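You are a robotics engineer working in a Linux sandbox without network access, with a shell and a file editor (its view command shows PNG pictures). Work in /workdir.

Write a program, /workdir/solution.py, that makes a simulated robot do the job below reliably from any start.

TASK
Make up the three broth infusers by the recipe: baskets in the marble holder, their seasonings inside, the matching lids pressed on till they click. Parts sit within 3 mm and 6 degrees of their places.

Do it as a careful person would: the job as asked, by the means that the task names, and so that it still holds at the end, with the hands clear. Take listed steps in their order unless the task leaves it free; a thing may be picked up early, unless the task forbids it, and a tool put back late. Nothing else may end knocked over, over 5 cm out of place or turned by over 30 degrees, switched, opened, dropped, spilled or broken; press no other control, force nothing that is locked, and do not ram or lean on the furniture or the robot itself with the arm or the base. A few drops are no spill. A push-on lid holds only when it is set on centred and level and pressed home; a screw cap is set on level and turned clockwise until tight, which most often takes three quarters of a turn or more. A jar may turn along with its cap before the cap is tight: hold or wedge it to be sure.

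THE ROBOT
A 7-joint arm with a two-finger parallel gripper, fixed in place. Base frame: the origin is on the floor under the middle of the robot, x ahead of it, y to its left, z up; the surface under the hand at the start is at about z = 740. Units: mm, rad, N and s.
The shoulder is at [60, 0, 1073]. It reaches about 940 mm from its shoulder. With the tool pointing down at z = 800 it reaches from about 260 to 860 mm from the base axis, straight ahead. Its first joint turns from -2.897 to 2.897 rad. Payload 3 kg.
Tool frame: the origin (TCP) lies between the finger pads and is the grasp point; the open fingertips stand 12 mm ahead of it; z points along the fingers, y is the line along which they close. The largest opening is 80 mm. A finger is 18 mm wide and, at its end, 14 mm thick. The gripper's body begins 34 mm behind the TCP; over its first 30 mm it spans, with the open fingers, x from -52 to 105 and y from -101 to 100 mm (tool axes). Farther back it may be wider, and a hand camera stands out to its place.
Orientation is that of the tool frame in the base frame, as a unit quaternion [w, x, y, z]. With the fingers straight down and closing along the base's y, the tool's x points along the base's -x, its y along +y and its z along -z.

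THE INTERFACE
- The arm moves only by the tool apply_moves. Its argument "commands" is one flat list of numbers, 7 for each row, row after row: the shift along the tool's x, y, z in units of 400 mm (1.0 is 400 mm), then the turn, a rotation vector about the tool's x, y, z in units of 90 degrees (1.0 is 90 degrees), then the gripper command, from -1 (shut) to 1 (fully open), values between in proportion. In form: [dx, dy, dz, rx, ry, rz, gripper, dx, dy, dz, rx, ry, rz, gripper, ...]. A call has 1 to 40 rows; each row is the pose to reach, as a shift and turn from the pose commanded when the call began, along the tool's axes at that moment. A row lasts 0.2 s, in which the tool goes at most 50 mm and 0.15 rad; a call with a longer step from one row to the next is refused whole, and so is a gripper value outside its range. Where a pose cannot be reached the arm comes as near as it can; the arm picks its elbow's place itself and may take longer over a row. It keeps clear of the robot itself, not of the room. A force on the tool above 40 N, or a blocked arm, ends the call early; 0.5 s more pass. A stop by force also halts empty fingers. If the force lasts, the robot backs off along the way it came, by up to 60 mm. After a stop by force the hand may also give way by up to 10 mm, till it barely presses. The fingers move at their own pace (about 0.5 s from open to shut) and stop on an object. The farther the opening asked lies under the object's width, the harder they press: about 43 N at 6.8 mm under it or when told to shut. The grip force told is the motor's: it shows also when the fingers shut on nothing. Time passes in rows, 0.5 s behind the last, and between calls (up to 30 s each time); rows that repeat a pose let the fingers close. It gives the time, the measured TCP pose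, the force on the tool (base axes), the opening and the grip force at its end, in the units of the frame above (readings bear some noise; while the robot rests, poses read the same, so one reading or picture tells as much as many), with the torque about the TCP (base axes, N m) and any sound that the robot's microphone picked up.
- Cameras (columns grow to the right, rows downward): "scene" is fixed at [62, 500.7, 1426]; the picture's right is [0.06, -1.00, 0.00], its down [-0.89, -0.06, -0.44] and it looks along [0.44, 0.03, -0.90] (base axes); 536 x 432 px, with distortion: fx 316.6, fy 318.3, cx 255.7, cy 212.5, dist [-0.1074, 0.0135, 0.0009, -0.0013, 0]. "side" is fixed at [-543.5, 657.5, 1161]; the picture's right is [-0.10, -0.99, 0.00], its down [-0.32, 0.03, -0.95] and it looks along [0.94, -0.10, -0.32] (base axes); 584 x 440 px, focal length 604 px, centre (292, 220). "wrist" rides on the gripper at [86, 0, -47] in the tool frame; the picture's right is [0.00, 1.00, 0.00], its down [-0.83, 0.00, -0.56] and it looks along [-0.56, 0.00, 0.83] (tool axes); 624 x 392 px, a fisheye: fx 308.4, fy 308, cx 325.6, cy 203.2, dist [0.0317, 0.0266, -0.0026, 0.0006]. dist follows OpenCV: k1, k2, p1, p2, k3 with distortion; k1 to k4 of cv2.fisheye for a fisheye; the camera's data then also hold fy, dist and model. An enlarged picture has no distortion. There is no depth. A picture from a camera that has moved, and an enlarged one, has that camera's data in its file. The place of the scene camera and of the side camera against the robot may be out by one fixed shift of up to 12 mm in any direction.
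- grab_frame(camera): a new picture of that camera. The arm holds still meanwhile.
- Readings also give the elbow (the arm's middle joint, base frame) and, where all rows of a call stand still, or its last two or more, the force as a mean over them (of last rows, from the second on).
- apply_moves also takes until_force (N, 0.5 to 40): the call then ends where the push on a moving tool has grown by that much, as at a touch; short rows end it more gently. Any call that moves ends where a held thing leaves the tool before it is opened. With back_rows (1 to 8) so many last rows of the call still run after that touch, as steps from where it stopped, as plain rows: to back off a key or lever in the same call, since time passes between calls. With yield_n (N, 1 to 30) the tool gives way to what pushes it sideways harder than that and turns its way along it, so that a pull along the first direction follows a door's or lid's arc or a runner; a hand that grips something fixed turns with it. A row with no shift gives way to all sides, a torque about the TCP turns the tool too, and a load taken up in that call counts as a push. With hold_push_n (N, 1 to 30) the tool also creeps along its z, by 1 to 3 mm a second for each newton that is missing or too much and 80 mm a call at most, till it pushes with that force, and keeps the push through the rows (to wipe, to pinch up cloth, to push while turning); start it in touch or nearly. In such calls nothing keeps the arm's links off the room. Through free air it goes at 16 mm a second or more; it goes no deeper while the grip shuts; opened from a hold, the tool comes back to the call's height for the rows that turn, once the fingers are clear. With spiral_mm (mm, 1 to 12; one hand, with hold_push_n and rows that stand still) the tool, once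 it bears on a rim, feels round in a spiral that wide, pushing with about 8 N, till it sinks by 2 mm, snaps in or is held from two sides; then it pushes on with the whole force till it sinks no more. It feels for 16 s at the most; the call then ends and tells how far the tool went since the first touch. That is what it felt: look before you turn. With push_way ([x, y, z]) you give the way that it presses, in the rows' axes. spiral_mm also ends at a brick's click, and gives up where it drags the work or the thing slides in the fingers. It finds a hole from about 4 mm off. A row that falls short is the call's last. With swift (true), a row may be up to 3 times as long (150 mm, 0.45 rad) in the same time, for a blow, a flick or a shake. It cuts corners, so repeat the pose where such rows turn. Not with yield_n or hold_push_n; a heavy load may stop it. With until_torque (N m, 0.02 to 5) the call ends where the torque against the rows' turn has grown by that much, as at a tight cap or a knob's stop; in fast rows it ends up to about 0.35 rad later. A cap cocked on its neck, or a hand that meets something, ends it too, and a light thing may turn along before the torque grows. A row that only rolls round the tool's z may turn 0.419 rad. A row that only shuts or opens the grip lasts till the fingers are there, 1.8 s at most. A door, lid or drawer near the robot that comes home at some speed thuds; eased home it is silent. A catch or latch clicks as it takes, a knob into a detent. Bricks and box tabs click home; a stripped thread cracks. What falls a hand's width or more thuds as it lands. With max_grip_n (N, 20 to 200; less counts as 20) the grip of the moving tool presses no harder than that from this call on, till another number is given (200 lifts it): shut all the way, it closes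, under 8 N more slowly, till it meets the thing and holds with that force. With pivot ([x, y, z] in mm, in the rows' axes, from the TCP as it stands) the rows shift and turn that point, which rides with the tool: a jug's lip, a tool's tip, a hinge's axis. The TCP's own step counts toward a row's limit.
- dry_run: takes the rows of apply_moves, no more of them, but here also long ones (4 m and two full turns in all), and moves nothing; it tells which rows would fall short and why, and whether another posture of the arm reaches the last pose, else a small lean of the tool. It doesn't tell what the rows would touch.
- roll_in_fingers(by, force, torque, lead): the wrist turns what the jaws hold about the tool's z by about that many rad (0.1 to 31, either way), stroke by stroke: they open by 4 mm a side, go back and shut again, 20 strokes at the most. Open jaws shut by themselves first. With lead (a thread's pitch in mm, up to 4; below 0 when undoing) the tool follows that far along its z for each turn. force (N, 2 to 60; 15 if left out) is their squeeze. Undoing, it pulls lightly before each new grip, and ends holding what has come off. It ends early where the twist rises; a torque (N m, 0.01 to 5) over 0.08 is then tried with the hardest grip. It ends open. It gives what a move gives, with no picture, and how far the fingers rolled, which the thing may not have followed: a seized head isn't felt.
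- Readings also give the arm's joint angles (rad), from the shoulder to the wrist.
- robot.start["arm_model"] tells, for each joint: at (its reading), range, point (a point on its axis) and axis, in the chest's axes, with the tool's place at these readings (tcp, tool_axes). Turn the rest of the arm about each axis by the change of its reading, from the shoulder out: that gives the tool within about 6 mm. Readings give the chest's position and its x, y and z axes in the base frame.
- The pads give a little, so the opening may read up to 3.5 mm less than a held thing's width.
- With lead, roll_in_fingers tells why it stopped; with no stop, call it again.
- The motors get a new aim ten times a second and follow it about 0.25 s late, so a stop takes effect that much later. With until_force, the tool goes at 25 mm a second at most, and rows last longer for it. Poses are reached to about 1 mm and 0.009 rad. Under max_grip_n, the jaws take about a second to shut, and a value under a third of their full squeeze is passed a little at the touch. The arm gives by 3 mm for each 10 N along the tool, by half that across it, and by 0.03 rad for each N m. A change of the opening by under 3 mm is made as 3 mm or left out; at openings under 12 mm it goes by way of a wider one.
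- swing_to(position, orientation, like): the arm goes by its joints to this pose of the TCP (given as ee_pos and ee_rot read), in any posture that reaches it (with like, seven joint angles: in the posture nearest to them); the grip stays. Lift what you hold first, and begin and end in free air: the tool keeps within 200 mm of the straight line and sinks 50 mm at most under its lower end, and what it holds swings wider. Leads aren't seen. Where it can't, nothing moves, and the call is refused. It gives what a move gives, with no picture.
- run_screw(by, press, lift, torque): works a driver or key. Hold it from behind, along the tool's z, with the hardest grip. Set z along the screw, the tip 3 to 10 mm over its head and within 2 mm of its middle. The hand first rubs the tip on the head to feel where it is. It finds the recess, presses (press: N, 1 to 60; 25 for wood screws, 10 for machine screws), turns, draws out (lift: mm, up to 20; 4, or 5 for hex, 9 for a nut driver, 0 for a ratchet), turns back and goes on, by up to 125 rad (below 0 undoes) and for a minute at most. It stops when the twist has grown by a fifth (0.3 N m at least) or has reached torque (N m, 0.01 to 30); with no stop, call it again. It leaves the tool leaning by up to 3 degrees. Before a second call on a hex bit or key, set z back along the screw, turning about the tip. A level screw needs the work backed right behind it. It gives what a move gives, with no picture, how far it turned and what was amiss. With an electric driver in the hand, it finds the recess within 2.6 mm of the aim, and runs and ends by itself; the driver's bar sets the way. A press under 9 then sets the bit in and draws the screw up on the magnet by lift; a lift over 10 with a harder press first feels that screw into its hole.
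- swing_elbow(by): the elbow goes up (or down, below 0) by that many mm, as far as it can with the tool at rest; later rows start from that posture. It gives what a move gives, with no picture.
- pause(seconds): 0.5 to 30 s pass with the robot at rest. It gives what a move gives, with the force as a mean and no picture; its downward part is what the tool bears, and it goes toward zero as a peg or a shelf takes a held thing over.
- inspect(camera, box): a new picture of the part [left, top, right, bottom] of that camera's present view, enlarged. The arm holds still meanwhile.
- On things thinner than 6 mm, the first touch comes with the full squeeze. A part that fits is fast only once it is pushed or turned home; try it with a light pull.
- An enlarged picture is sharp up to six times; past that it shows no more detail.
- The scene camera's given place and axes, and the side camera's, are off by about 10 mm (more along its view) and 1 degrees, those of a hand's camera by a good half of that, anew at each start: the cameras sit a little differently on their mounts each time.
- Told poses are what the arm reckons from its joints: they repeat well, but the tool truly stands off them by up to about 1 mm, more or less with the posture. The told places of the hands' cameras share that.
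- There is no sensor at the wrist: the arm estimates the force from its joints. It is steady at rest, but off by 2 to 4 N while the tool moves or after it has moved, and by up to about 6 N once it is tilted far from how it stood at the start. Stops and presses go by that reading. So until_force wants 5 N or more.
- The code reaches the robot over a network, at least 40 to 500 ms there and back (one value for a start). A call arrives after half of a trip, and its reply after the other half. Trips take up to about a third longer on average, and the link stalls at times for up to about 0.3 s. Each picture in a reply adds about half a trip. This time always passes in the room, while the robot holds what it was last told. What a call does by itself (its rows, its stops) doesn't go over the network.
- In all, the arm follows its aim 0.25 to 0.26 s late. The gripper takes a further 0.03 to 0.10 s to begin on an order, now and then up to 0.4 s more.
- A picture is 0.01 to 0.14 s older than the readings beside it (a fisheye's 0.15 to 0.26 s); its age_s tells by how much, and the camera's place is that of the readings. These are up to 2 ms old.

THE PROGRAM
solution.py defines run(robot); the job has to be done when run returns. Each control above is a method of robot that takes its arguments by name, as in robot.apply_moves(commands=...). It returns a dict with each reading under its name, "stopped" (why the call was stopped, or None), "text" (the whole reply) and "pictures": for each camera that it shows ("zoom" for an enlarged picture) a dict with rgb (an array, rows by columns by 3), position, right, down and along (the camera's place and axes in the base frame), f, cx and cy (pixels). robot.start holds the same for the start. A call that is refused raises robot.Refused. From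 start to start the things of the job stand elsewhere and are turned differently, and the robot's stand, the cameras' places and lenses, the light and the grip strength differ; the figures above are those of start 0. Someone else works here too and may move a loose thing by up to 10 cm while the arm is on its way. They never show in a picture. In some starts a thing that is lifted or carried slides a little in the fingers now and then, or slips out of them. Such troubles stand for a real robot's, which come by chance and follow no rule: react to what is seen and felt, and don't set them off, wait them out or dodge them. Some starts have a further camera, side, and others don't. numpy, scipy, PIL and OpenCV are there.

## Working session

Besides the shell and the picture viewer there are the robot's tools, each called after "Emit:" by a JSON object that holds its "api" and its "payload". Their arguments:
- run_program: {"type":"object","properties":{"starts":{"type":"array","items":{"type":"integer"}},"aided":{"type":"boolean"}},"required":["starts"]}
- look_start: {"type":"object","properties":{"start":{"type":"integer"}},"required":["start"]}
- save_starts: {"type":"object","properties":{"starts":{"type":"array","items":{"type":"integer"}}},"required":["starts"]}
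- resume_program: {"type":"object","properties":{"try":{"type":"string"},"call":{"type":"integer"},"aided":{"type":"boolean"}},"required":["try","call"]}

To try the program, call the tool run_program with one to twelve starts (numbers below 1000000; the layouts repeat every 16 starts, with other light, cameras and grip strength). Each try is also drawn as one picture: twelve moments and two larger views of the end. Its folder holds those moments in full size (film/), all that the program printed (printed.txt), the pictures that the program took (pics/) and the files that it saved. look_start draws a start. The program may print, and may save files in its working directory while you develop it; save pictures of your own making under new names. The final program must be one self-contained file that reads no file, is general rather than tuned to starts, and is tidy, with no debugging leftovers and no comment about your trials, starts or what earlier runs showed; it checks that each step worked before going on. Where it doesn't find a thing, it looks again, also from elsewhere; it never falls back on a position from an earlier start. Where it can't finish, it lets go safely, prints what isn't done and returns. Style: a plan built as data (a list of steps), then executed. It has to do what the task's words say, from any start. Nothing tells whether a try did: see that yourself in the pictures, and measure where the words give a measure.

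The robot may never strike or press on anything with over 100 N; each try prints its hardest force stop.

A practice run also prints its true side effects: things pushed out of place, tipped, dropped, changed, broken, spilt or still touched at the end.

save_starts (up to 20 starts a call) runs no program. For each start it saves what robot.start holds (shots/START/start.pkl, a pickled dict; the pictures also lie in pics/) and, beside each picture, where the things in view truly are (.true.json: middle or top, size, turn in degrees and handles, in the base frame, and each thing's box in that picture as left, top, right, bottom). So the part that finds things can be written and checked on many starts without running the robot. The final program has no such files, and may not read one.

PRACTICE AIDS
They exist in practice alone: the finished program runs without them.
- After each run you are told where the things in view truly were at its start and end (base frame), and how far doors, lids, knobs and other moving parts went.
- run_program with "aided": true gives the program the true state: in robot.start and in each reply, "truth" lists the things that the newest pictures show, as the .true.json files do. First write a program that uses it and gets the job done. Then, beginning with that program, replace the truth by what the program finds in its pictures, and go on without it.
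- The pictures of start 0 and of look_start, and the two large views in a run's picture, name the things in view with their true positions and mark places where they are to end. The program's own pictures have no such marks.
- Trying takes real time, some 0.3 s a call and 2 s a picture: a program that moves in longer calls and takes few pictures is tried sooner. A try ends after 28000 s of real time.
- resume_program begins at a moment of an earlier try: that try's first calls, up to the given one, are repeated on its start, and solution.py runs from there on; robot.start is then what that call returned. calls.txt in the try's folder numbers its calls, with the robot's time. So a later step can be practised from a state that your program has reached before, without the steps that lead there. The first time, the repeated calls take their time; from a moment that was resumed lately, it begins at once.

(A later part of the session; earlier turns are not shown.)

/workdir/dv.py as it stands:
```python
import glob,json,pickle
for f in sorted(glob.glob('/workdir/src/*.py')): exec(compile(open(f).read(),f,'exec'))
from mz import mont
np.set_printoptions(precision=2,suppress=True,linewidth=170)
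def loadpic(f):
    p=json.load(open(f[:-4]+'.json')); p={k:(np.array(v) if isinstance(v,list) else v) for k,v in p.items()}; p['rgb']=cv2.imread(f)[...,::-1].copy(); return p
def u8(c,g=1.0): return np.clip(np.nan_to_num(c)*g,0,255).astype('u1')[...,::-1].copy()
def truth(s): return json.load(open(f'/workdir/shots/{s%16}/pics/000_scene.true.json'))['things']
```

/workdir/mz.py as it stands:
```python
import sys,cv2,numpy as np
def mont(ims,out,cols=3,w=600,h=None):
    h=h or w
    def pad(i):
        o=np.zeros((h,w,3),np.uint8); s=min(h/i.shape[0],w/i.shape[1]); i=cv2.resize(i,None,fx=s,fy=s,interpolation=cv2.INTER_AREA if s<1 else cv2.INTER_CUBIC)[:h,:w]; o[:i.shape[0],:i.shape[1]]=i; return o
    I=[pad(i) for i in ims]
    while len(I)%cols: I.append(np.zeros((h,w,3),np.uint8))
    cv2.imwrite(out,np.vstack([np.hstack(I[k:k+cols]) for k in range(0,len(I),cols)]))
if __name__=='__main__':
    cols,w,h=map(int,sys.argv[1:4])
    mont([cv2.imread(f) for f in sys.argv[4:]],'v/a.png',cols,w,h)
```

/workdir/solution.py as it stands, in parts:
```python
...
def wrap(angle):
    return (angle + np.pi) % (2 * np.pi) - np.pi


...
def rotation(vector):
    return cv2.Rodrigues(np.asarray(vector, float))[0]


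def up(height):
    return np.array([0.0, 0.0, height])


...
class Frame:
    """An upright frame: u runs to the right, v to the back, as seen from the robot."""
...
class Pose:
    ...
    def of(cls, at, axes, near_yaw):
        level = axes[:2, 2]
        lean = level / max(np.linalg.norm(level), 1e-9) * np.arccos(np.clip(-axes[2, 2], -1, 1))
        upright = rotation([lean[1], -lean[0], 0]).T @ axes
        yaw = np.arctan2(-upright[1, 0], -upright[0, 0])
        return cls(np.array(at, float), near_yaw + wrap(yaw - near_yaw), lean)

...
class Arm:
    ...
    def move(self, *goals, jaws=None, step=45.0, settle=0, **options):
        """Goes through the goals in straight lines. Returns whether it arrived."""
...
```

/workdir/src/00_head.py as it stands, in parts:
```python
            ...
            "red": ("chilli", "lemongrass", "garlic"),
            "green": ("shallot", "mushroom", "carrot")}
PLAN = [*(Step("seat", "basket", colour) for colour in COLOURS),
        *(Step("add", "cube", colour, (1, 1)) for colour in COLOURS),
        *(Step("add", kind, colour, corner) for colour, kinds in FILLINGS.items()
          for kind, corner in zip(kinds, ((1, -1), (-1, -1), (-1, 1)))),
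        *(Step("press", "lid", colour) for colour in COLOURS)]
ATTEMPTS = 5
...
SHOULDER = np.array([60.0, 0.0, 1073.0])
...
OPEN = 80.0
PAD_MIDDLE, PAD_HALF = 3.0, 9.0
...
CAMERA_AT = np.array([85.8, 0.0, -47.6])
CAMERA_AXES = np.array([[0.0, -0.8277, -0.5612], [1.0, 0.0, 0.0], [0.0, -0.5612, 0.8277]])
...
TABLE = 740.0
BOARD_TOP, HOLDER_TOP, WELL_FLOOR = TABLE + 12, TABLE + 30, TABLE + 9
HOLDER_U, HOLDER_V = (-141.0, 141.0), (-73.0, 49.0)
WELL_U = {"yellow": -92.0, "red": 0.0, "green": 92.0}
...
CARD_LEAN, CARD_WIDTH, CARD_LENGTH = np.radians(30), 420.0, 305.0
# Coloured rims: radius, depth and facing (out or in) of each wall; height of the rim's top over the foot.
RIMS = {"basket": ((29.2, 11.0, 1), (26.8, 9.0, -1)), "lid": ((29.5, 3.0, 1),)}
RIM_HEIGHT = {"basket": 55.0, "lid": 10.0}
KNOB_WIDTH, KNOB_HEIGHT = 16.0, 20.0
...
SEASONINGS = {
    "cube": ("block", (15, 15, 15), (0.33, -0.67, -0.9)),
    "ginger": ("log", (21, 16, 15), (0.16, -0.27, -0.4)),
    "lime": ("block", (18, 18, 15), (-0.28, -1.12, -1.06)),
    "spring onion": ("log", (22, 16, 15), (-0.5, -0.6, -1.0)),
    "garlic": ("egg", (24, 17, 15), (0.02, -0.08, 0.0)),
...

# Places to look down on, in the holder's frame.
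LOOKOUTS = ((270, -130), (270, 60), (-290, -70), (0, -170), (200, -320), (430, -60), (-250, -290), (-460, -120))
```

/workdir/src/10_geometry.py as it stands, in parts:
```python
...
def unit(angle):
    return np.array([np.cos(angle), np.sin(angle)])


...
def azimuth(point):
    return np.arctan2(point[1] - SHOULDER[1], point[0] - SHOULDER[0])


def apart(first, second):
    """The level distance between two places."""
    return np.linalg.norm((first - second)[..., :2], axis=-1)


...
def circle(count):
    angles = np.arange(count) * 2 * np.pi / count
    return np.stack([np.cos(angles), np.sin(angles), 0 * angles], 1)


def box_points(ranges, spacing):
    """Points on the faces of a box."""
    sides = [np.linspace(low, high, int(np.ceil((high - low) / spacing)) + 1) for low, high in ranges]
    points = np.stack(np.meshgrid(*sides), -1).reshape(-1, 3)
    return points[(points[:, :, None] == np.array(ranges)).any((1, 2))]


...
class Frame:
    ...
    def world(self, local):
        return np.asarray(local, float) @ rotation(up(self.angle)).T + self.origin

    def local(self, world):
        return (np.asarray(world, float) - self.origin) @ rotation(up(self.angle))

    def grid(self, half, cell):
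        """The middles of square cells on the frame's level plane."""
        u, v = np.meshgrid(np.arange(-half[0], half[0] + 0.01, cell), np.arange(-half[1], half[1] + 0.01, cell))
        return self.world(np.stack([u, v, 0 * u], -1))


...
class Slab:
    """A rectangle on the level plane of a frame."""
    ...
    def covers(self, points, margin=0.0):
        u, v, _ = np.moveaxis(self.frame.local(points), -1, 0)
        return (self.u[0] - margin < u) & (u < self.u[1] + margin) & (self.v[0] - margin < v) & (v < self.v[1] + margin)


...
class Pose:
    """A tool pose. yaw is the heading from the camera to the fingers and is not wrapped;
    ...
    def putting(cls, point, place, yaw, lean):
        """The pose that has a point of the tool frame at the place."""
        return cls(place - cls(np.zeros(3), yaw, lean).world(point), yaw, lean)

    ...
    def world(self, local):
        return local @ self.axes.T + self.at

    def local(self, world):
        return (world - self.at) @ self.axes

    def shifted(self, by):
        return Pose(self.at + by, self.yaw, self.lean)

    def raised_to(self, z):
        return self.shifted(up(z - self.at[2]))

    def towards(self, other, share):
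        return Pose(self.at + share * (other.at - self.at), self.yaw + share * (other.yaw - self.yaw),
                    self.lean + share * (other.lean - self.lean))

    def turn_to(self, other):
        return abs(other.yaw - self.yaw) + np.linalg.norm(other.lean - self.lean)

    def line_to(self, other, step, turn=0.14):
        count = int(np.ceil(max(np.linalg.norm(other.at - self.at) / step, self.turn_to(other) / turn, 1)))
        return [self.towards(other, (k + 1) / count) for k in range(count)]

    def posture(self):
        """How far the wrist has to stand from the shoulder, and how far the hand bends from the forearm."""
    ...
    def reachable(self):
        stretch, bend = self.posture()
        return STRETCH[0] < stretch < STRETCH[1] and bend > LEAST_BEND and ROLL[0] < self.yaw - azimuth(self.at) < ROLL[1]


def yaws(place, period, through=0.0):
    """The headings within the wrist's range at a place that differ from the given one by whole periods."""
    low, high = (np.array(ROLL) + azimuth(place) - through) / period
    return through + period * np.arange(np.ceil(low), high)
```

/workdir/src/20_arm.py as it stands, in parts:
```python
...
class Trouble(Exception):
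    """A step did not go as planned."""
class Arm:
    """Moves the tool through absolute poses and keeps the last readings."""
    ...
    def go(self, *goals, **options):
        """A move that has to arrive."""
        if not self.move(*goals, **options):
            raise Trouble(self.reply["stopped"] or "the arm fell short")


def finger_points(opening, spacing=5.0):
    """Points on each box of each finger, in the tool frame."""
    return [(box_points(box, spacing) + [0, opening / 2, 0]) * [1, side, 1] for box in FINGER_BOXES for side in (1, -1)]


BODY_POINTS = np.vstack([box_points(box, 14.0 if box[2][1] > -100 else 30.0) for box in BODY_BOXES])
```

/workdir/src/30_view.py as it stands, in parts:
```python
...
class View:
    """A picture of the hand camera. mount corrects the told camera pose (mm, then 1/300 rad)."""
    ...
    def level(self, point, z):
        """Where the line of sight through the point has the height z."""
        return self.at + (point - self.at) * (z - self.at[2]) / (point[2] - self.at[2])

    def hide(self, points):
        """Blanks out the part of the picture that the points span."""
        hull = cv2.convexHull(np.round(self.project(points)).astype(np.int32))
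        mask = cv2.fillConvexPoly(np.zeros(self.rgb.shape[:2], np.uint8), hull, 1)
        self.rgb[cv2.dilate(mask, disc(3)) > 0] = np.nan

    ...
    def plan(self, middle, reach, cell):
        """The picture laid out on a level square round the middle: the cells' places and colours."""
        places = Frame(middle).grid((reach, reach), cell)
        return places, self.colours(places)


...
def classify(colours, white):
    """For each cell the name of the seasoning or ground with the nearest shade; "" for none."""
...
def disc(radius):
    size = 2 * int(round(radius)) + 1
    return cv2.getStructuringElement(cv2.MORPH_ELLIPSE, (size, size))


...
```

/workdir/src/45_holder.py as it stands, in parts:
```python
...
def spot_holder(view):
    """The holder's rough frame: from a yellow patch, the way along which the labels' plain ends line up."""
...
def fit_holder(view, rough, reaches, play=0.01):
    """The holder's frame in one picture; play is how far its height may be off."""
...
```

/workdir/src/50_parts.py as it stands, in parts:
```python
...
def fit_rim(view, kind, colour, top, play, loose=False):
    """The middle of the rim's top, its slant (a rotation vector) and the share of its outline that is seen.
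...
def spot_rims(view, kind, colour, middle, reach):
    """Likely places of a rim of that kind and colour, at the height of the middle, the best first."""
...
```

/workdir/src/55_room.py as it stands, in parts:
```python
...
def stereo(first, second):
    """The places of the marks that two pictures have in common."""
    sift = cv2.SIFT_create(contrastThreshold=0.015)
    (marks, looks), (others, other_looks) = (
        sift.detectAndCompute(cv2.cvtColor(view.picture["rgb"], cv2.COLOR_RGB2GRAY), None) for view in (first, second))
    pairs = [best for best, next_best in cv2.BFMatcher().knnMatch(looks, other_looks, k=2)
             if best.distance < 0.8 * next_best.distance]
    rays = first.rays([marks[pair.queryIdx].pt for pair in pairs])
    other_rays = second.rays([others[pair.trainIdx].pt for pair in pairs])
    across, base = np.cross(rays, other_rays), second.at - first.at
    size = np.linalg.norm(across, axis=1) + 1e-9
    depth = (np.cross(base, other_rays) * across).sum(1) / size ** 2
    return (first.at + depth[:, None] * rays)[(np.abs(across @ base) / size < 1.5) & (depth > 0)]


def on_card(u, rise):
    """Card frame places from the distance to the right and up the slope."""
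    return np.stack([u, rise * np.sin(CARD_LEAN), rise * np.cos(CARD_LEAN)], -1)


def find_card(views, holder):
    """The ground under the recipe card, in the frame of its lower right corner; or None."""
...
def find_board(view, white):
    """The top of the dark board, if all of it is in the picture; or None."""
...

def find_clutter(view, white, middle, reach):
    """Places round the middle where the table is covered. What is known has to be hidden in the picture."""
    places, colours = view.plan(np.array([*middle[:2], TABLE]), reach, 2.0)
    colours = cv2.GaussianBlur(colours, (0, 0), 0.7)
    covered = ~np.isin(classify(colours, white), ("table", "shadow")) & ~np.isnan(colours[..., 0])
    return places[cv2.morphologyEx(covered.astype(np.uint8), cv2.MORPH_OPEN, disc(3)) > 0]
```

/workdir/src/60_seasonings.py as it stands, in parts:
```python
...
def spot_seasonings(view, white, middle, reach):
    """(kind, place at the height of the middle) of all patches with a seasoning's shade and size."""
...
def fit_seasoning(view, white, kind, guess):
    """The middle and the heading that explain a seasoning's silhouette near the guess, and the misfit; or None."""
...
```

View /workdir/v/a.png

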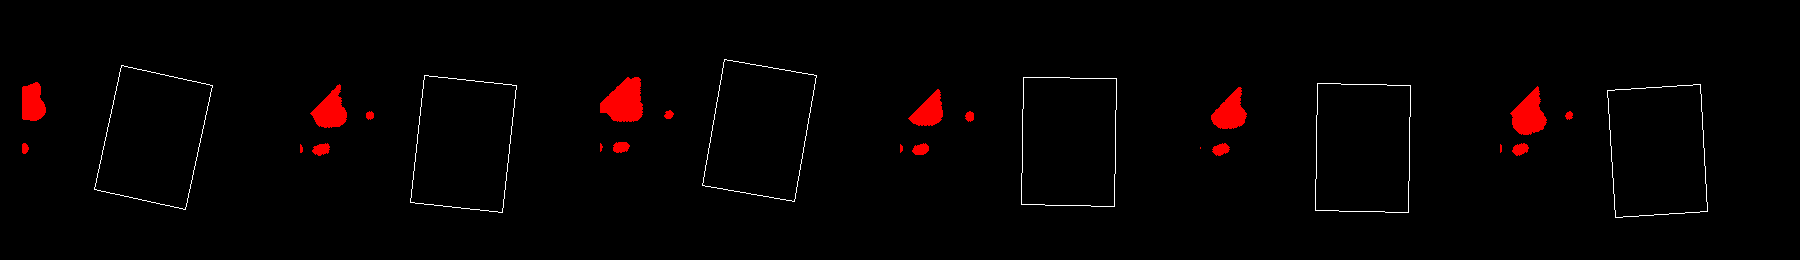

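```bash
cd /workdir && python - <<'E'
s=open('src/55_room.py').read()
s=s[:s.index('def find_clutter')]+'''def find_clutter(view, white, middle, reach):
    """Places where something may be that hides the table. What is known has to be hidden in the picture."""
    places, colours = view.plan(np.array([*middle[:2], TABLE]), reach, 2.0)
    colours = cv2.GaussianBlur(colours, (0, 0), 0.7)
    covered = ~np.isin(classify(colours, white), ("table", "shadow")) & ~np.isnan(colours[..., 0])
    ground = places[cv2.morphologyEx(covered.astype(np.uint8), cv2.MORPH_OPEN, disc(4)) > 0]
    return np.vstack([view.level(ground, TABLE + height) for height in np.linspace(0, CLUTTER_HEIGHT, 12)])


'''
open('src/55_room.py','w').write(s)
s=open('src/30_view.py').read()
s=s.replace("(point[2] - self.at[2])","(point[..., 2:] - self.at[2])"); open('src/30_view.py','w').write(s)
s=open('src/00_head.py').read()
s=s.replace("# Coloured rims:","CLUTTER_HEIGHT = 125.0\n# Coloured rims:")
s=s.replace("# Places to look down","# Clearances that the planner tells apart, and the height over a grip from which the hand looks at it.\nMARGINS, HOVER = (1.5, 6.0, 12.0, 20.0), 45.0\n# Places to look down")
open('src/00_head.py','w').write(s)
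E
cat > src/70_space.py <<'E'
# ---------------------------------------------------------------- what stands where, and ways past it

@dataclass(eq=False)
class Thing:
    """A loose thing: at is the middle of a seasoning, or of the top of a basket's or lid's rim."""
    kind: str
    colour: str
    at: np.ndarray
    heading: float = 0.0

    @property
    def width(self):
        """What the fingers span."""
        return {"basket": 2 * RIMS["basket"][0][0], "lid": KNOB_WIDTH}.get(self.kind) or SEASONINGS[self.kind][1][1]

    @property
    def height(self):
        """How far at lies over the foot."""
        return RIM_HEIGHT.get(self.kind) or SEASONINGS[self.kind][1][2] / 2

    @property
    def tiers(self):
        """Upright cylinders that cover it: radius, and top over at."""
        if self.kind in SEASONINGS:
            return [(np.hypot(*SEASONINGS[self.kind][1][:2]) / 2 - 1, self.height + 2)]
        return [(RIMS[self.kind][0][0], 0.0)] + [(KNOB_WIDTH / 2, KNOB_HEIGHT)] * (self.kind == "lid")

    @property
    def foot(self):
        return self.at + circle(16) * self.tiers[0][0] - up(self.height)


class Room:
    """The kit on the table."""

    def __init__(self, holder):
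        self.holder = Slab(holder, HOLDER_U, HOLDER_V)
        self.card = self.board = None
        self.clutter = np.zeros((0, 3))
        self.loose, self.baskets, self.lids = [], {}, {}

    def well(self, colour):
        """Where the top of that basket's rim belongs."""
        return self.holder.frame.world([WELL_U[colour], 0, WELL_FLOOR + RIM_HEIGHT["basket"] - HOLDER_TOP])

    def rest(self, view, point, height):
        """Where a thing seen at the point stands, given the point's height over its foot; None if the card is there."""
        seen = view.level(point, np.arange(TABLE, TABLE + 260, 3)[:, None])
        under = self.card.frame.local(seen)
        if (self.card.covers(seen) & (under[:, 2] * np.tan(CARD_LEAN) < under[:, 1]) & (seen[:, 2] > point[2] - 8)).any():
            return None
        for slab in (self.holder, self.board):
            place = slab and view.level(point, slab.frame.origin[2] + height)
            if slab and slab.covers(place):
                return place
        return view.level(point, TABLE + height)

    def chart(self, without=None):
        frame, half, cell = self.holder.frame, np.array([700.0, 460.0]), 2.0
        cells = frame.grid(half, cell)
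        heights = np.full(cells.shape[:2], TABLE, np.float32)
        for slab in filter(None, (self.board, self.holder)):
            heights[slab.covers(cells)] = slab.frame.origin[2]
        if self.card:
            under = self.card.covers(cells, 3.0)
            heights[under] = TABLE + np.maximum(self.card.frame.local(cells[under])[:, 1], 3) / np.tan(CARD_LEAN)
        chart = Chart(frame, half, cell, heights)
        np.maximum.at(heights, chart.cells(self.clutter), self.clutter[:, 2])
        for thing in (*self.loose, *self.baskets.values(), *self.lids.values()):
            for radius, top in thing.tiers if thing is not without else ():
                row, column = chart.cells(thing.at)
                window = np.s_[max(row - 20, 0):row + 21, max(column - 20, 0):column + 21]
                np.maximum(heights[window], thing.at[2] + top, out=heights[window],
                           where=apart(cells[window], thing.at) <= radius)
        chart.layers = [cv2.dilate(heights, disc(margin / cell)) + margin for margin in MARGINS]
        return chart


@dataclass
class Chart:
    """The heights of everything on the table, and copies of them swollen by each of the margins."""
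    frame: Frame
    half: np.ndarray
    cell: float
    heights: np.ndarray
    layers: list = None

    def cells(self, points):
        u, v = np.moveaxis(np.round((self.frame.local(points)[..., :2] + self.half) / self.cell).astype(int), -1, 0)
        return np.clip(v, 0, self.heights.shape[0] - 1), np.clip(u, 0, self.heights.shape[1] - 1)

    def clearance(self, poses, points):
        """The largest of the margins that the tool frame points keep in all the poses."""
        places = np.vstack([pose.world(points) for pose in poses])
        cells = self.cells(places)
        return max([0.0] + [margin for margin, layer in zip(MARGINS, self.layers) if (places[:, 2] >= layer[cells]).all()])

    def cramp(self, pose, opening):
        """A cost for how tight a pose is for the arm and the hand; infinite where it can't be taken."""
        if not pose.reachable():
            return np.inf
        body = self.clearance([pose], BODY_POINTS)
        if body < MARGINS[1] or not self.clearance([pose], np.vstack(finger_points(opening))):
            return np.inf
        return 12 / body + max(0.0, pose.posture()[0] - 690) / 25

    def route(self, start, goal, opening, load, shunned):
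        """The corners of a short, low way. load are points of a held thing; it isn't carried over the shunned places."""
        low, high = sorted((start.at[2], goal.at[2]))
        detours = [None] + [end.at + way * reach for end in (start, goal) for way in circle(10) for reach in (75, 150)]
        ways = [[goal]]
        for z, detour in itertools.product((low, high, high + 30, high + 80, high + 160), detours):
            first, last = start.raised_to(z), goal.raised_to(max(z, goal.at[2]))
            if detour is None:
                ways.append([first, last, goal])
                continue
            between = first.towards(last, apart(detour, start.at) / (apart(detour, start.at) + apart(detour, goal.at)))
            between.at = np.array([*detour[:2], z])
            ways += [[first, between, last, goal], [first, between, between.raised_to(last.at[2]), last, goal]]
        ways.sort(key=lambda way: sum(np.linalg.norm(b.at - a.at) for a, b in zip([start, *way], way)))
        hand = np.vstack([BODY_POINTS, *finger_points(opening, 10.0), load])
        margin = min(MARGINS[2], self.clearance([start], hand), self.clearance([goal], hand))
        for way in ways:
            poses = [pose for a, b in zip([start, *way], way) for pose in a.line_to(b, 10.0, 0.08)]
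            if (all(apart(pose.at, place) > 50 for pose in poses for place in shunned)
                    and self.clearance(poses, hand) >= max(margin, MARGINS[0])
                    and all(pose.reachable() for pose in poses[3:])):
                return way
        return None


def grips(thing):
    """The tool poses from which the pads can close on a thing, each with a cost for its lean."""
    shape = SEASONINGS[thing.kind][0] if thing.kind in SEASONINGS else "rim"
    period = {"block": np.pi / 2, "log": np.pi, "egg": np.pi}.get(shape, np.pi / 12)
    if thing.kind == "mushroom":
        period = np.pi / 12
    twists = (0.0, -0.2, 0.2) if period > 1 else (0.0,)
    floor = thing.at[2] - (0.0 if thing.kind == "lid" else thing.height)
    for tilt, twist in itertools.product((0.0, 0.12, -0.12, -0.24, -0.36, -0.48, -0.6, -0.72), twists):
        lowest = floor + 2.2 + PAD_HALF * (np.cos(tilt) + abs(np.sin(tilt)))
        middle = np.array([*thing.at[:2], max(lowest, thing.at[2] - RIMS["basket"][0][1] / 2)])
        for yaw in yaws(thing.at, period, thing.heading + twist):
            yield Pose.putting(up(PAD_MIDDLE), middle, yaw, tilt * unit(yaw)), 2.5 * abs(tilt) + 3 * abs(twist)


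def cheapest(choices, what):
    """The first of the (choice, cost) pair with the least cost."""
    choice, cost = min(choices, key=lambda pair: pair[1], default=(None, np.inf))
    if cost == np.inf:
        raise Trouble(f"no room to {what}")
    return choice


E
cat > src/80_cook.py <<'E'
# ---------------------------------------------------------------- looking and handling

class Cook:
    """Looks round the table and carries out the steps."""

    def __init__(self, robot):
        self.robot, self.arm = robot, Arm(robot)
        self.mount, self.white, self.room = np.zeros(6), None, None
        self.wanted = [(step.kind, step.colour if step.kind in RIMS else "") for step in PLAN]
        self.held, self.last_seen, self.contents = None, None, {}

    # ------------------------------------------------------------ looking

    def look(self):
        view = View(self.robot.grab_frame(camera="wrist")["pictures"]["wrist"], self.mount)
        if self.mount.any():
            for points in finger_points(self.arm.opening, 10.0):
                view.hide(self.arm.pose.world(points))
        return view

    def look_from(self, pose):
        self.arm.go(pose, settle=3)
        return self.look()

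    def look_down(self, target, height):
        """A picture from as nearly straight over the target as the arm can get."""
        chart, inward = self.room.chart(), np.r_[-unit(azimuth(target)), 0]
        poses = [(Pose.putting(CAMERA_AT, target + up(height) + pull * inward, yaw, tilt * unit(yaw)), pull / 20 + cost)
                 for pull in (0, 30, 60, 100, 150) for tilt, cost in ((-0.55, 0.0), (-0.35, 60 / height * 0.3))
                 for yaw in yaws(target, np.pi / 6, self.arm.aim.yaw)]
        self.travel(cheapest(((pose, cost + chart.cramp(pose, OPEN) + 0.3 * pose.turn_to(self.arm.aim))
                              for pose, cost in poses), "look"), OPEN, chart)
        return self.look()

    def find_holder(self):
        start = azimuth(self.arm.aim.at)
        for turn in (0.0, -0.6, -1.2, 0.6):
            heading = start + turn
            holder = spot_holder(self.look_from(Pose(np.r_[SHOULDER[:2] + 430 * unit(heading), 1080], heading)))
            if holder:
                return holder
        raise Trouble("the holder is not to be seen")

    def calibrate(self, holder):
        """Pictures the holder from all round, which fixes both its place and the camera's. Returns the pictures."""
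        views, frames = [], []
        for target, turn, tilt, distance in HOLDER_VIEWS:
            yaw = holder.angle + np.pi / 2 + turn
            pose = Pose.putting(CAMERA_AT + distance * CAMERA_AXES[:, 2], holder.world(target), yaw, tilt * unit(yaw))
            view = self.look_from(pose) if pose.reachable() else None
            rough = view and spot_holder(view)
            if rough:
                views.append(view)
                frames.append(fit_holder(view, rough, (8, 4))[0])
        if len(views) < 4:
            raise Trouble("the holder is not to be seen well enough")
        for _ in range(3):
            mount, holder = calibrate(views, frames)
            frames = [fit_holder(view, holder, (4, 3))[0] for view in views]
        self.mount, self.room = mount, Room(holder)
        marble = holder.world([[[u, v, 0] for u in (-132, -46, 46, 132) for v in range(-28, 40, 4)]])
        self.white = np.nanmedian(np.vstack([view.colours(marble) for view in views]), (0, 1))
        return views

    def survey(self):
        """Finds the holder, the card, the board and the loose things."""
        views = self.calibrate(self.find_holder())
        room = self.room
        room.card = find_card(views, room.holder.frame)
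        if not room.card:
            raise Trouble("the recipe card is not to be seen")
        for lookout in self.lookouts():
            view = self.look_down(lookout, 340)
            board = None if room.board else find_board(view, self.white)
            room.board = room.board or board
            self.notice(view, lookout, 260)
            if board:
                self.note_clutter(view)
            if room.board and len(room.loose) >= len(self.wanted):
                return
        if not room.board:
            raise Trouble("the board is not to be seen")

    def lookouts(self):
        return [self.room.holder.frame.world([u, v, TABLE - HOLDER_TOP]) for u, v in LOOKOUTS]

    def note_clutter(self, view):
        room = self.room
        sheet = on_card(*np.meshgrid(np.linspace(-CARD_WIDTH - 5, 5, 20), np.linspace(-5, CARD_LENGTH, 20)))
        view.hide(room.card.frame.world(sheet.reshape(-1, 3)))
        for slab in (room.holder, room.board):
            view.hide(slab.frame.world(box_points((slab.u, slab.v, (TABLE - slab.frame.origin[2], 0)), 20)))
        for thing in room.loose:
            view.hide(np.vstack([thing.foot, thing.foot + up(thing.height + 10)]))
        room.clutter = find_clutter(view, self.white, room.board.frame.origin, 330)

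    def sightings(self, view, middle, reach):
        """The things still wanted that a picture shows round the middle, each with its misfit."""
        for kind, colour in {pair for pair in self.wanted if pair[0] in RIMS}:
            for guess in spot_rims(view, kind, colour, np.array([*middle[:2], TABLE + RIM_HEIGHT[kind]]), reach):
                guess = self.room.rest(view, guess, RIM_HEIGHT[kind])
                top, _, share = (None, None, 0) if guess is None else fit_rim(view, kind, colour, guess, 5.0)
                if share > 0.7 and abs(top[2] - guess[2]) < 12:
                    yield Thing(kind, colour, view.level(top, guess[2])), 1 - share
        for kind, guess in spot_seasonings(view, self.white, np.array([*middle[:2], BOARD_TOP + 8]), reach):
            guess = self.room.rest(view, guess, SEASONINGS[kind][1][2] / 2)
            if (kind, "") not in self.wanted or guess is None:
                continue
            if all(apart(view.level(guess, basket.at[2]), basket.at) > 28 for basket in self.room.baskets.values()):
                found = fit_seasoning(view, self.white, kind, guess)
                if found:
                    yield Thing(kind, "", *found[:2]), found[2] + 1.0 * (not self.room.board.covers(found[0]))

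    def notice(self, view, middle, reach):
        """Brings the list of loose things up to date with a picture. Returns those seen in it."""
        seen = []
        for thing, _ in sorted(self.sightings(view, middle, reach), key=lambda pair: pair[1]):
            alike = [other for other in seen if (other.kind, other.colour) == (thing.kind, thing.colour)]
            if len(alike) < self.wanted.count((thing.kind, thing.colour)) and all(apart(thing.at, other.at) > 12 for other in seen):
                seen.append(thing)
        kept = list(seen)
        for thing in self.room.loose:
            alike = [other for other in kept if (other.kind, other.colour) == (thing.kind, thing.colour)]
            in_view = apart(thing.at, middle) < reach - 10 and not np.isnan(view.colours(thing.foot[None] + up(thing.height))).any()
            if (not in_view and len(alike) < self.wanted.count((thing.kind, thing.colour))
                    and all(apart(thing.at, other.at) > 12 for other in seen)):
                kept.append(thing)
        self.room.loose = kept
        return seen

    def locate(self, kind, colour):
        """The known things of that kind; if there are none, looks for them, first where one was lost."""
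        places = self.lookouts()
        if self.last_seen is not None:
            lost = np.array([*self.last_seen[:2], TABLE])
            places = [lost, *sorted(places, key=lambda place: apart(place, lost))]
        for place in [None, *places]:
            if place is not None:
                self.notice(self.look_down(place, 300), place, 240)
            known = [thing for thing in self.room.loose if (thing.kind, thing.colour) == (kind, colour)]
            if known:
                return known
        raise Trouble(f"the {kind} is not to be seen")

    # ------------------------------------------------------------ moving and gripping

    def travel(self, goal, jaws, chart, shunned=()):
        arm = self.arm
        load = self.held.foot if self.held else np.zeros((0, 3))
        way = chart.route(arm.aim, goal, max(jaws, arm.opening), load, shunned)
        if not way:
            raise Trouble("no clear way")
        arm.go(*way, jaws=jaws, step=25.0 if self.held else 45.0, settle=3)

    def fetch(self, kind, colour):
        """Picks a thing up, after looking at it from close above. Returns it with its place and the grip's pose."""
        arm, room = self.arm, self.room
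        for _ in range(6):
            thing = min(self.locate(kind, colour), key=lambda thing: apart(thing.at, room.holder.frame.origin))
            self.last_seen, jaws = thing.at, thing.width + 17
            chart = room.chart(without=thing)
            grip = cheapest(((pose, cost + chart.cramp(pose, jaws) + 0.25 * pose.turn_to(arm.aim))
                             for pose, cost in grips(thing)), f"grip the {kind}")
            hover = grip.shifted(up(HOVER))
            if self.sure_of is thing and np.linalg.norm(hover.at - arm.aim.at) < 15 and hover.turn_to(arm.aim) < 0.3:
                break
            self.travel(hover, jaws, room.chart())
            seen = self.notice(self.look(), thing.at, 90)
            self.sure_of = min((other for other in seen if other.kind == kind), key=lambda other: apart(other.at, thing.at), default=None)
        else:
            raise Trouble(f"the {kind} can't be made out")
        room.loose.remove(thing)
        arm.go(hover, grip.shifted(up(24)), step=20.0)
        arm.go(grip, step=5.0, settle=2, until_force=8.0)
        arm.go(grip, jaws=0.0, max_grip_n=20.0 if kind in SEASONINGS else 40.0)
        self.check_grip(thing)
        return thing, grip
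E
echo
```

```text
(no output)
```

```bash
cd /workdir && python - <<'E'
s=open('src/80_cook.py').read()
s=s[:s.index('    # ------------------------------------------------------------ moving and gripping')]
s=s.replace("self.held, self.last_seen, self.contents = None, None, {}","self.held, self.taken, self.last_seen, self.contents = None, None, None, {}")
s+='''    # ------------------------------------------------------------ moving and gripping

    def travel(self, goal, jaws, chart, shunned=()):
        arm = self.arm
        load = self.held.grip.local(self.held.thing.foot) if self.held else np.zeros((0, 3))
        way = chart.route(arm.aim, goal, max(jaws, arm.opening), load, shunned)
        if not way:
            raise Trouble("no clear way")
        arm.go(*way, jaws=jaws, step=25.0 if self.held else 45.0, settle=3)

    def approach(self, kind, colour):
        """Hovers over a thing till a picture from there confirms its place. Returns it with the pose to grip it."""
        arm, room, seen = self.arm, self.room, []
        for _ in range(6):
            thing = min(self.locate(kind, colour),
                        key=lambda thing: (thing not in seen, apart(thing.at, room.holder.frame.origin)))
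            self.last_seen, jaws, chart = thing.at, thing.width + 17, room.chart(without=thing)
            grip = cheapest(((pose, cost + chart.cramp(pose, jaws) + 0.25 * pose.turn_to(arm.aim))
                             for pose, cost in grips(thing)), f"grip the {kind}")
            hover = grip.shifted(up(HOVER))
            if thing in seen and np.linalg.norm(hover.at - arm.aim.at) < 15 and hover.turn_to(arm.aim) < 0.4:
                return Held(thing, grip)
            self.travel(hover, jaws, room.chart())
            seen = self.notice(self.look(), thing.at, 90)
        raise Trouble(f"the {kind} can't be made out from close by")

    def fetch(self, kind, colour):
        arm, held = self.arm, self.approach(kind, colour)
        self.room.loose.remove(held.thing)
        arm.go(held.grip.shifted(up(HOVER)), held.grip.shifted(up(25)), step=20.0)
        arm.go(held.grip, step=5.0, settle=2, until_force=8.0)
        arm.go(held.grip, jaws=0.0, max_grip_n=20.0 if kind in SEASONINGS else 40.0)
        self.held = self.taken = held
        self.check_grip()
        arm.go(held.grip.shifted(up(HOVER)), step=12.0)

    def check_grip(self):
        if not self.held.thing.width - 8 < self.arm.opening < self.held.thing.width + 9:
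            raise Trouble(f"the {self.held.thing.kind} is not in the fingers")

    def carry(self, place, hover, heading=None):
        """Takes the held thing to that height over the place. Returns the tool's yaw for setting it down."""
        arm, held, chart = self.arm, self.held, self.room.chart()
        choices = []
        for yaw in yaws(place, np.pi / 12, held.grip.yaw):
            pose = held.pose_for(place, yaw)
            askew = 0.0 if heading is None else held.askew(yaw, heading)
            choices.append((yaw, chart.cramp(pose, held.thing.width + 14) + 0.25 * pose.turn_to(arm.aim) + askew))
        yaw = cheapest(choices, f"set the {held.thing.kind} down")
        shunned = [basket.at for colour, basket in self.room.baskets.items()
                   if colour not in self.room.lids and apart(basket.at, place) > 30]
        self.travel(held.pose_for(place + up(hover), yaw), 0.0, chart, shunned)
        self.check_grip()
        return yaw

    def measure_held(self):
        """Sees how the basket or lid now sits in the fingers."""
        thing, pose = self.held.thing, self.arm.pose
        expected = pose.world(self.held.grip.local(thing.at))
        top, slant, share = fit_rim(self.look(), thing.kind, thing.colour, expected, 6.0, loose=True)
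        print("   held", (top - expected).round(1), np.degrees(slant).round(1), round(share, 2))
        if share < 0.45:
            raise Trouble(f"the {thing.kind} is not to be seen in the fingers")
        upright = rotation(-slant) if np.linalg.norm(slant) > 0.05 else np.eye(3)
        self.held = Held(Thing(thing.kind, thing.colour, pose.at + upright @ (top - pose.at)),
                         Pose.of(pose.at, upright @ pose.axes, pose.yaw))

    def release(self):
        arm = self.arm
        arm.move(arm.aim, jaws=max(arm.opening, self.held.thing.width if self.held else 0) + 12, settle=1)
        self.held = None
        arm.go(arm.aim.shifted(up(HOVER)), step=15.0)

    def recover(self):
        """Puts back what is still held, and lifts the hand clear."""
        arm = self.arm
        if self.held and arm.opening > 6:
            try:
                arm.go(arm.aim.shifted(up(20)), step=10.0)
                place, yaw = self.taken.thing.at, self.taken.grip.yaw
                self.travel(self.held.pose_for(place + up(HOVER), yaw), 0.0, self.room.chart())
            except Trouble as trouble:
                print(f"The {self.held.thing.kind} goes down where it is: {trouble}.")
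            foot = arm.aim.world(self.held.grip.local(self.held.thing.foot))[:, 2].min()
            if arm.opening > 6:
                arm.move(arm.aim.shifted(up(TABLE - 2 - foot)), step=5.0, until_force=6.0)
        self.last_seen = arm.aim.at
        self.release()

    # ------------------------------------------------------------ the steps and their checks

    def seat(self, step):
        arm, well = self.arm, self.room.well(step.colour)
        self.fetch(step.kind, step.colour)
        depth = HOLDER_TOP - WELL_FLOOR
        yaw = self.carry(well, depth + 16)
        self.measure_held()
        seated = self.held.pose_for(well, yaw)
        arm.go(seated.shifted(up(depth + 5)), step=6.0, settle=2)
        arm.move(seated.shifted(up(-4)), step=4.0, until_force=10.0)
        print("   seat dz", (arm.pose.at - seated.at).round(1))
        if arm.pose.at[2] > seated.at[2] + 5:
            raise Trouble("the basket does not go into its well")
        self.release()

    def look_into(self, colour):
        """Looks down into a seated basket. Returns the area of each seasoning's shade in it; None if it is not there."""
        well = self.room.well(colour)
        view = self.look_down(well, 150)
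        top, _, share = fit_rim(view, "basket", colour, well, 4.0)
        print("   basket", self.room.holder.frame.local(top).round(1), round(share, 2))
        if share < 0.7 or apart(top, well) > 3 or abs(top[2] - well[2]) > 7:
            return None
        self.room.baskets[colour] = Thing("basket", colour, view.level(top, well[2]))
        middle = np.array([*top[:2], WELL_FLOOR + 14])
        places, colours = view.plan(middle, 28, 0.5)
        names = classify(cv2.GaussianBlur(colours, (0, 0), 1.0), self.white)
        inside = apart(places, middle) < 27.5
        return {kind: cv2.morphologyEx((inside & (names == kind)).astype(np.uint8), cv2.MORPH_OPEN, disc(3)).sum() / 4
                for kind in SEASONINGS}

    def seated(self, step):
        self.contents[step.colour] = self.look_into(step.colour)
        return self.contents[step.colour] is not None

    def add(self, step):
        arm, holder = self.arm, self.room.holder.frame
        self.fetch(step.kind, "")
        corner = Frame(self.room.baskets[step.colour].at, holder.angle).world([*np.multiply(step.corner, 7.0), 0])
        place = corner + up(self.held.thing.height + 0.3)
        yaw = self.carry(place, 18, holder.angle + np.pi / 2)
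        arm.go(self.held.pose_for(place, yaw), step=5.0, settle=2, until_force=8.0)
        self.release()

    def added(self, step):
        before, now = self.contents[step.colour], self.look_into(step.colour)
        print("   inside", {k: v for k, v in (now or {}).items() if v})
        if now is None or now[step.kind] < before[step.kind] + 50:
            return False
        self.contents[step.colour] = now
        return True

    def press(self, step):
        arm = self.arm
        home = self.room.baskets[step.colour].at + up(RIMS["lid"][0][1])
        self.fetch(step.kind, step.colour)
        yaw = self.carry(home, 25)
        self.measure_held()
        closed = self.held.pose_for(home, yaw)
        arm.go(closed.shifted(up(12)), step=6.0, settle=2)
        arm.move(closed.shifted(up(-3)), step=2.0, until_force=8.0)
        print("   lid dz", (arm.pose.at - closed.at).round(1))
        arm.move(closed.shifted(up(-12)), step=2.0, until_force=25.0)
        print("   lid dz", (arm.pose.at - closed.at).round(1))
        self.release()

    def pressed(self, step):
        basket = self.room.baskets[step.colour]
        home = basket.at + up(RIMS["lid"][0][1])
        view = self.look_down(home, 150)
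        top, _, share = fit_rim(view, "lid", step.colour, home, 4.0)
        print("   lid", (top - home).round(1), round(share, 2))
        if share < 0.7 or apart(top, home) > 3 or not spot_rims(view, "lid", step.colour, home, 10):
            return False
        self.room.lids[step.colour] = Thing("lid", step.colour, home)
        return True

    def carry_out(self, step):
        """Tries a step till its check is passed. Returns whether it was."""
        do, check = {"seat": (self.seat, self.seated), "add": (self.add, self.added),
                     "press": (self.press, self.pressed)}[step.action]
        for _ in range(ATTEMPTS):
            self.taken = None
            try:
                do(step)
            except Trouble as trouble:
                print(f"Could not {step}: {trouble}.")
                self.recover()
            if self.taken and check(step):
                self.wanted.pop(0)
                return True
        return False


def run(robot):
    cook, steps = Cook(robot), list(PLAN)
    try:
        cook.survey()
        while steps and cook.carry_out(steps[0]):
            steps.pop(0)
    except (Trouble, robot.Refused) as trouble:
        print(f"Stopped: {trouble}.")
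        if cook.held:
            cook.recover()
    for step in steps:
        print(f"Not done: {step}.")
'''
open('src/80_cook.py','w').write(s)
s=open('src/70_space.py').read()
s=s.replace('''class Room:''','''@dataclass
class Held:
    """A thing in the fingers: with the tool at grip, it is upright at its place."""
    thing: Thing
    grip: Pose

    def pose_for(self, place, yaw):
        lean = rotation(up(yaw - self.grip.yaw))[:2, :2] @ self.grip.lean
        return Pose.putting(self.grip.local(self.thing.at), place, yaw, lean)

    def askew(self, yaw, heading):
        """How far from the heading the thing lies when the tool has that yaw."""
        turns = 2 * np.pi / self.thing.period
        return abs(wrap((self.thing.heading + yaw - self.grip.yaw - heading) * turns)) / turns


class Room:''')
s=s.replace('''    @property
    def tiers(self):''','''    @property
    def period(self):
        """The least turn after which it looks the same; a small one for round things."""
        shape, (length, width, _), _ = SEASONINGS.get(self.kind, ("drum", (0, 0, 0), None))
        return np.pi if length > width else np.pi / 2 if shape == "block" else np.pi / 12

    @property
    def tiers(self):''')
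a=s.index('    shape = SEASONINGS[thing.kind][0] if'); b=s.index('    twists =')
s=s[:a]+s[b:]
s=s.replace("if period > 1","if thing.period > 1").replace("yaws(thing.at, period,","yaws(thing.at, thing.period,")
open('src/70_space.py','w').write(s)
s=open('src/00_head.py').read()
s=s.replace("# Places to look down",'''# Views of the holder: target in its frame, turn from its back, tilt and distance.
HOLDER_VIEWS = (((0, -35, 0), -1.3, 0.0, 300), ((40, 30, 10), 0.0, 0.1, 350), ((-90, 30, 10), 0.0, 0.1, 350),
                ((0, -70, 0), 0.0, -0.3, 230), ((0, -35, 0), 1.3, 0.0, 300), ((20, -35, 0), 2.2, -0.3, 280),
                ((0, -10, 0), 3.0, -0.45, 280))
# Places to look down''')
open('src/00_head.py','w').write(s)
E
cat > dev.py <<'E'

# ---------------------------------------------------------------- DEV ONLY
import pickle, time as _t, traceback
_send, _look, _run, _carry_out = Arm.send, Cook.look, run, Cook.carry_out
_log = open("log.txt", "w"); _n = [0]; _shots = []; _step = [""]
import builtins
def print(*a):
    builtins.print(*a, file=_log, flush=True)
    if not str(a[0]).startswith(" "): builtins.print(*a)
def _dsend(self, rows, **o):
    ok = _send(self, rows, **o); r = self.reply; _n[0] += 1
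    extra = [l for l in r["text"].split("\n") if any(w in l.lower() for w in ("sound", "click", "reach", "stop", "heard", "short", "thud"))]
    print(" ", _n[0], f"t{r['time']:.0f}", len(rows), o, f"j{self.jaws:.0f}", np.round(r["ee_pos"], 1), "err", np.round(r["ee_pos"] - rows[-1].at, 1), f"y{self.aim.yaw - azimuth(self.aim.at):.2f} l{np.linalg.norm(self.aim.lean):.2f} o{r['opening']:.1f} g{r['grasp_force']:.0f}", np.round(r["wrist_force"]), np.round(r["joint angles"], 1), *extra)
    return ok
def _dlook(self):
    v = _look(self); _n[0] += 1
    _shots.append(dict(n=_n[0], step=_step[0], pic=v.picture, mount=self.mount, white=self.white, pose=(self.arm.pose.at, self.arm.pose.yaw, self.arm.pose.lean), opening=self.arm.opening))
    print(" ", _n[0], "look", len(_shots) - 1)
    return v
def _dcarry(self, step):
    _step[0] = str(step); print("  ==", step, f"cpu {_t.process_time():.0f}")
    _state[0] = self
    return _carry_out(self, step)
_state = [None]
Arm.send, Cook.look, Cook.carry_out = _dsend, _dlook, _dcarry
def run(robot):
    try: _run(robot)
    finally:
        c = _state[0]; d = {}
        if c:
            f = lambda s: s and (s.frame.origin, s.frame.angle, s.u, s.v)
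            d = dict(holder=f(c.room.holder), card=f(c.room.card), board=f(c.room.board), clutter=c.room.clutter)
        for e in _shots: e["pic"] = {**e["pic"], "rgb": cv2.imencode(".png", e["pic"]["rgb"])[1]}
        pickle.dump(dict(shots=_shots, **d), open("log.pkl", "wb"))
E
cat > build.sh <<'E'
#!/bin/sh
cd /workdir
if [ "$1" = final ]; then cat src/*.py > solution.py; else cat src/*.py dev.py $1 > solution.py; fi
python -m py_compile solution.py
E
chmod +x build.sh; ./build.sh
cat > t14.py <<'E'
# offline: planner feasibility with logged room and true places
from dv import *
from t9 import N
import time
cal=pickle.load(open('cal6.pkl','rb'))
for s in (9,4):
    L={e['tag']:e for e in pickle.load(open(f'runs/006_start{s}/log.pkl','rb'))}; m,o,a=cal[s]; H=Frame(o,a)
    V={t:View(e['pic'],m) for t,e in L.items() if 'dist' in e['pic']}
    for t,v in V.items():
        for P in finger_points(80): v.hide(Pose(*L[t]['aim']).world(P))
    c=Cook.__new__(Cook); c.wanted=[(step.kind, step.colour if step.kind in RIMS else "") for step in PLAN]
    c.white=np.median([np.nanmedian(V[t+'f'].colours(H.world([[[u,v,0] for u in (-132,-46,46,132) for v in range(-28,40,4)]])),(0,1)) for t in ('c0','c1','c2','c3','c4','c5')],0)
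    R=c.room=Room(H); R.card=find_card([V[k] for k in ('s1','c1f','c2f','c4f','c5f')],H); R.board=find_board(V['bd'],c.white)
    t=time.time()
    for tag,l in zip(('pr','pf','bd'),c.lookouts()): c.notice(V[tag],l,260)
    c.note_clutter(V['bd']); print(len(R.loose),time.time()-t)
    for th in R.loose:
        t=time.time(); ch=R.chart(without=th); jaws=th.width+17
        G=sorted(((cost+ch.cramp(p,jaws),i,p) for i,(p,cost) in enumerate(grips(th))))
        cst,_,p=G[0]; print(th.kind,th.colour,H.local(th.at)[:2].round(),'cost %.1f n %d yaw %.2f tilt %.2f str %.0f'%(cst,sum(g[0]<99 for g in G),p.yaw-azimuth(p.at),p.lean@unit(p.yaw),p.posture()[0]),ch.clearance([p],BODY_POINTS),round(time.time()-t,1))
E
python t14.py
```

```text
18 2.3893394470214844
cube  [-216.    5.] cost 0.9 n 21 yaw -0.80 tilt 0.12 str 686 20.0 0.0
cube  [-337.    6.] cost inf n 0 yaw -0.93 tilt 0.00 str 766 0.0 0.0
cube  [-276.    6.] cost 1.6 n 12 yaw 2.27 tilt -0.36 str 694 20.0 0.0
lime  [-217. -116.] cost 0.6 n 48 yaw -0.47 tilt 0.00 str 600 20.0 0.1
lemongrass  [-218. -175.] cost 0.6 n 21 yaw 1.10 tilt 0.00 str 552 20.0 0.0
carrot  [-278. -115.] cost 0.6 n 107 yaw -1.64 tilt 0.00 str 635 20.0 0.1
chilli  [-217.  -55.] cost 0.6 n 42 yaw -1.52 tilt 0.00 str 651 20.0 0.0
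ginger  [-277.  -54.] cost 0.6 n 10 yaw 0.87 tilt 0.00 str 683 20.0 0.0
shallot  [-337.  -54.] cost 1.2 n 3 yaw 0.44 tilt 0.12 str 699 20.0 0.0
mushroom  [-278. -173.] cost 0.6 n 115 yaw -1.59 tilt 0.00 str 591 20.0 0.1
spring onion  [-339. -175.] cost 0.6 n 30 yaw 1.22 tilt 0.00 str 630 20.0 0.0
garlic  [-338. -114.] cost 0.6 n 10 yaw 0.76 tilt 0.00 str 674 20.0 0.0
lid yellow [284. 111.] cost 1.2 n 31 yaw 2.52 tilt -0.24 str 688 20.0 0.0
lid red [288. -86.] cost 0.6 n 76 yaw -1.35 tilt 0.00 str 532 20.0 0.1
basket red [130. 136.] cost inf n 0 yaw -1.60 tilt 0.00 str 735 0.0 0.0
basket yellow [202.   3.] cost 0.6 n 127 yaw -1.50 tilt 0.00 str 604 20.0 0.1
lid green [345.  24.] cost 0.6 n 110 yaw -0.52 tilt 0.00 str 651 20.0 0.1
basket green [ 205. -186.] cost 0.6 n 114 yaw -1.73 tilt 0.00 str 417 20.0 0.1
18 2.388066291809082
mushroom  [-297. -138.] cost 0.6 n 113 yaw -1.69 tilt 0.00 str 626 20.0 0.1
cube  [-326.   50.] cost inf n 0 yaw -1.00 tilt 0.00 str 793 20.0 0.0
cube  [-207.   30.] cost 1.2 n 18 yaw 2.30 tilt -0.24 str 689 20.0 0.0
cube  [-267.   40.] cost 2.9 n 5 yaw 2.39 tilt -0.36 str 710 20.0 0.0
lemongrass  [-238. -148.] cost 0.6 n 21 yaw 0.99 tilt 0.00 str 582 20.0 0.0
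lime  [-228.  -90.] cost 0.6 n 50 yaw -0.62 tilt 0.00 str 624 20.0 0.1
ginger  [-277.  -19.] cost 1.1 n 6 yaw 0.84 tilt 0.12 str 694 20.0 0.0
shallot  [-336.   -9.] cost 2.1 n 3 yaw 3.31 tilt -0.36 str 690 20.0 0.0
carrot  [-288.  -79.] cost 0.6 n 94 yaw -1.57 tilt 0.00 str 666 20.0 0.1
chilli  [-218.  -30.] cost 0.6 n 34 yaw -1.67 tilt 0.00 str 670 20.0 0.0
spring onion  [-358. -128.] cost 1.0 n 7 yaw 0.98 tilt 0.00 str 672 12.0 0.0
garlic  [-347.  -68.] cost 1.0 n 6 yaw 0.62 tilt 0.12 str 692 20.0 0.0
lid yellow [334. 130.] cost 1.7 n 15 yaw 2.83 tilt -0.36 str 696 20.0 0.0
lid red [ 284. -159.] cost 0.9 n 69 yaw 1.29 tilt 0.12 str 460 20.0 0.1
basket red [208.  77.] cost 0.6 n 77 yaw -1.50 tilt 0.00 str 679 20.0 0.1
basket yellow [219.  -7.] cost 0.6 n 102 yaw -1.74 tilt 0.00 str 597 20.0 0.1
lid green [329. -76.] cost 0.6 n 102 yaw -1.29 tilt 0.00 str 555 20.0 0.1
basket green [ 193. -177.] cost 0.6 n 110 yaw -1.49 tilt 0.00 str 428 20.0 0.1
```

```bash
cd /workdir && cat > ik.py <<'E'
from dv import *
S=pickle.load(open('shots/0/start.pkl','rb')); M=S['arm_model']
J=M['joints'] if isinstance(M,dict) and 'joints' in M else None
if __name__=='__main__': print(M)
E
python ik.py | cut -c1-1800
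```

```text
{'at': [0.83689, -0.30857, 0.00052, 2.41554, 0.00052, 1.03498, 0.83706], 'range': [[-2.86234, 2.86234], [-1.72788, 1.72788], [-2.86234, 2.86234], [0.10472, 3.03687], [-2.86234, 2.86234], [-0.57596, 3.12414], [-3.64774, 2.07694]], 'point': [[60.0, 0.0, 0.0], [60.0, 0.0, 0.0], [-4.3, -71.3, 301.1], [48.3, -12.9, 326.1], [297.5, 263.7, 200.9], [297.5, 263.7, 200.9], [356.4, 329.1, 93.9]], 'axis': [[0.0, 0.0, 1.0], [-0.7426, 0.6698, 0.0], [-0.2034, -0.2255, 0.9528], [-0.743, 0.6693, -0.0002], [0.5755, 0.6387, -0.5107], [-0.7428, 0.6695, 0.0003], [-0.0003, 0.0, -1.0]], 'slides': [False, False, False, False, False, False, False], 'tcp': [356.4, 329.1, -6.1], 'tool_axes': [[-1.0, -0.0002, 0.0003], [-0.0002, 1.0, 0.0], [-0.0003, 0.0, -1.0]]}
```

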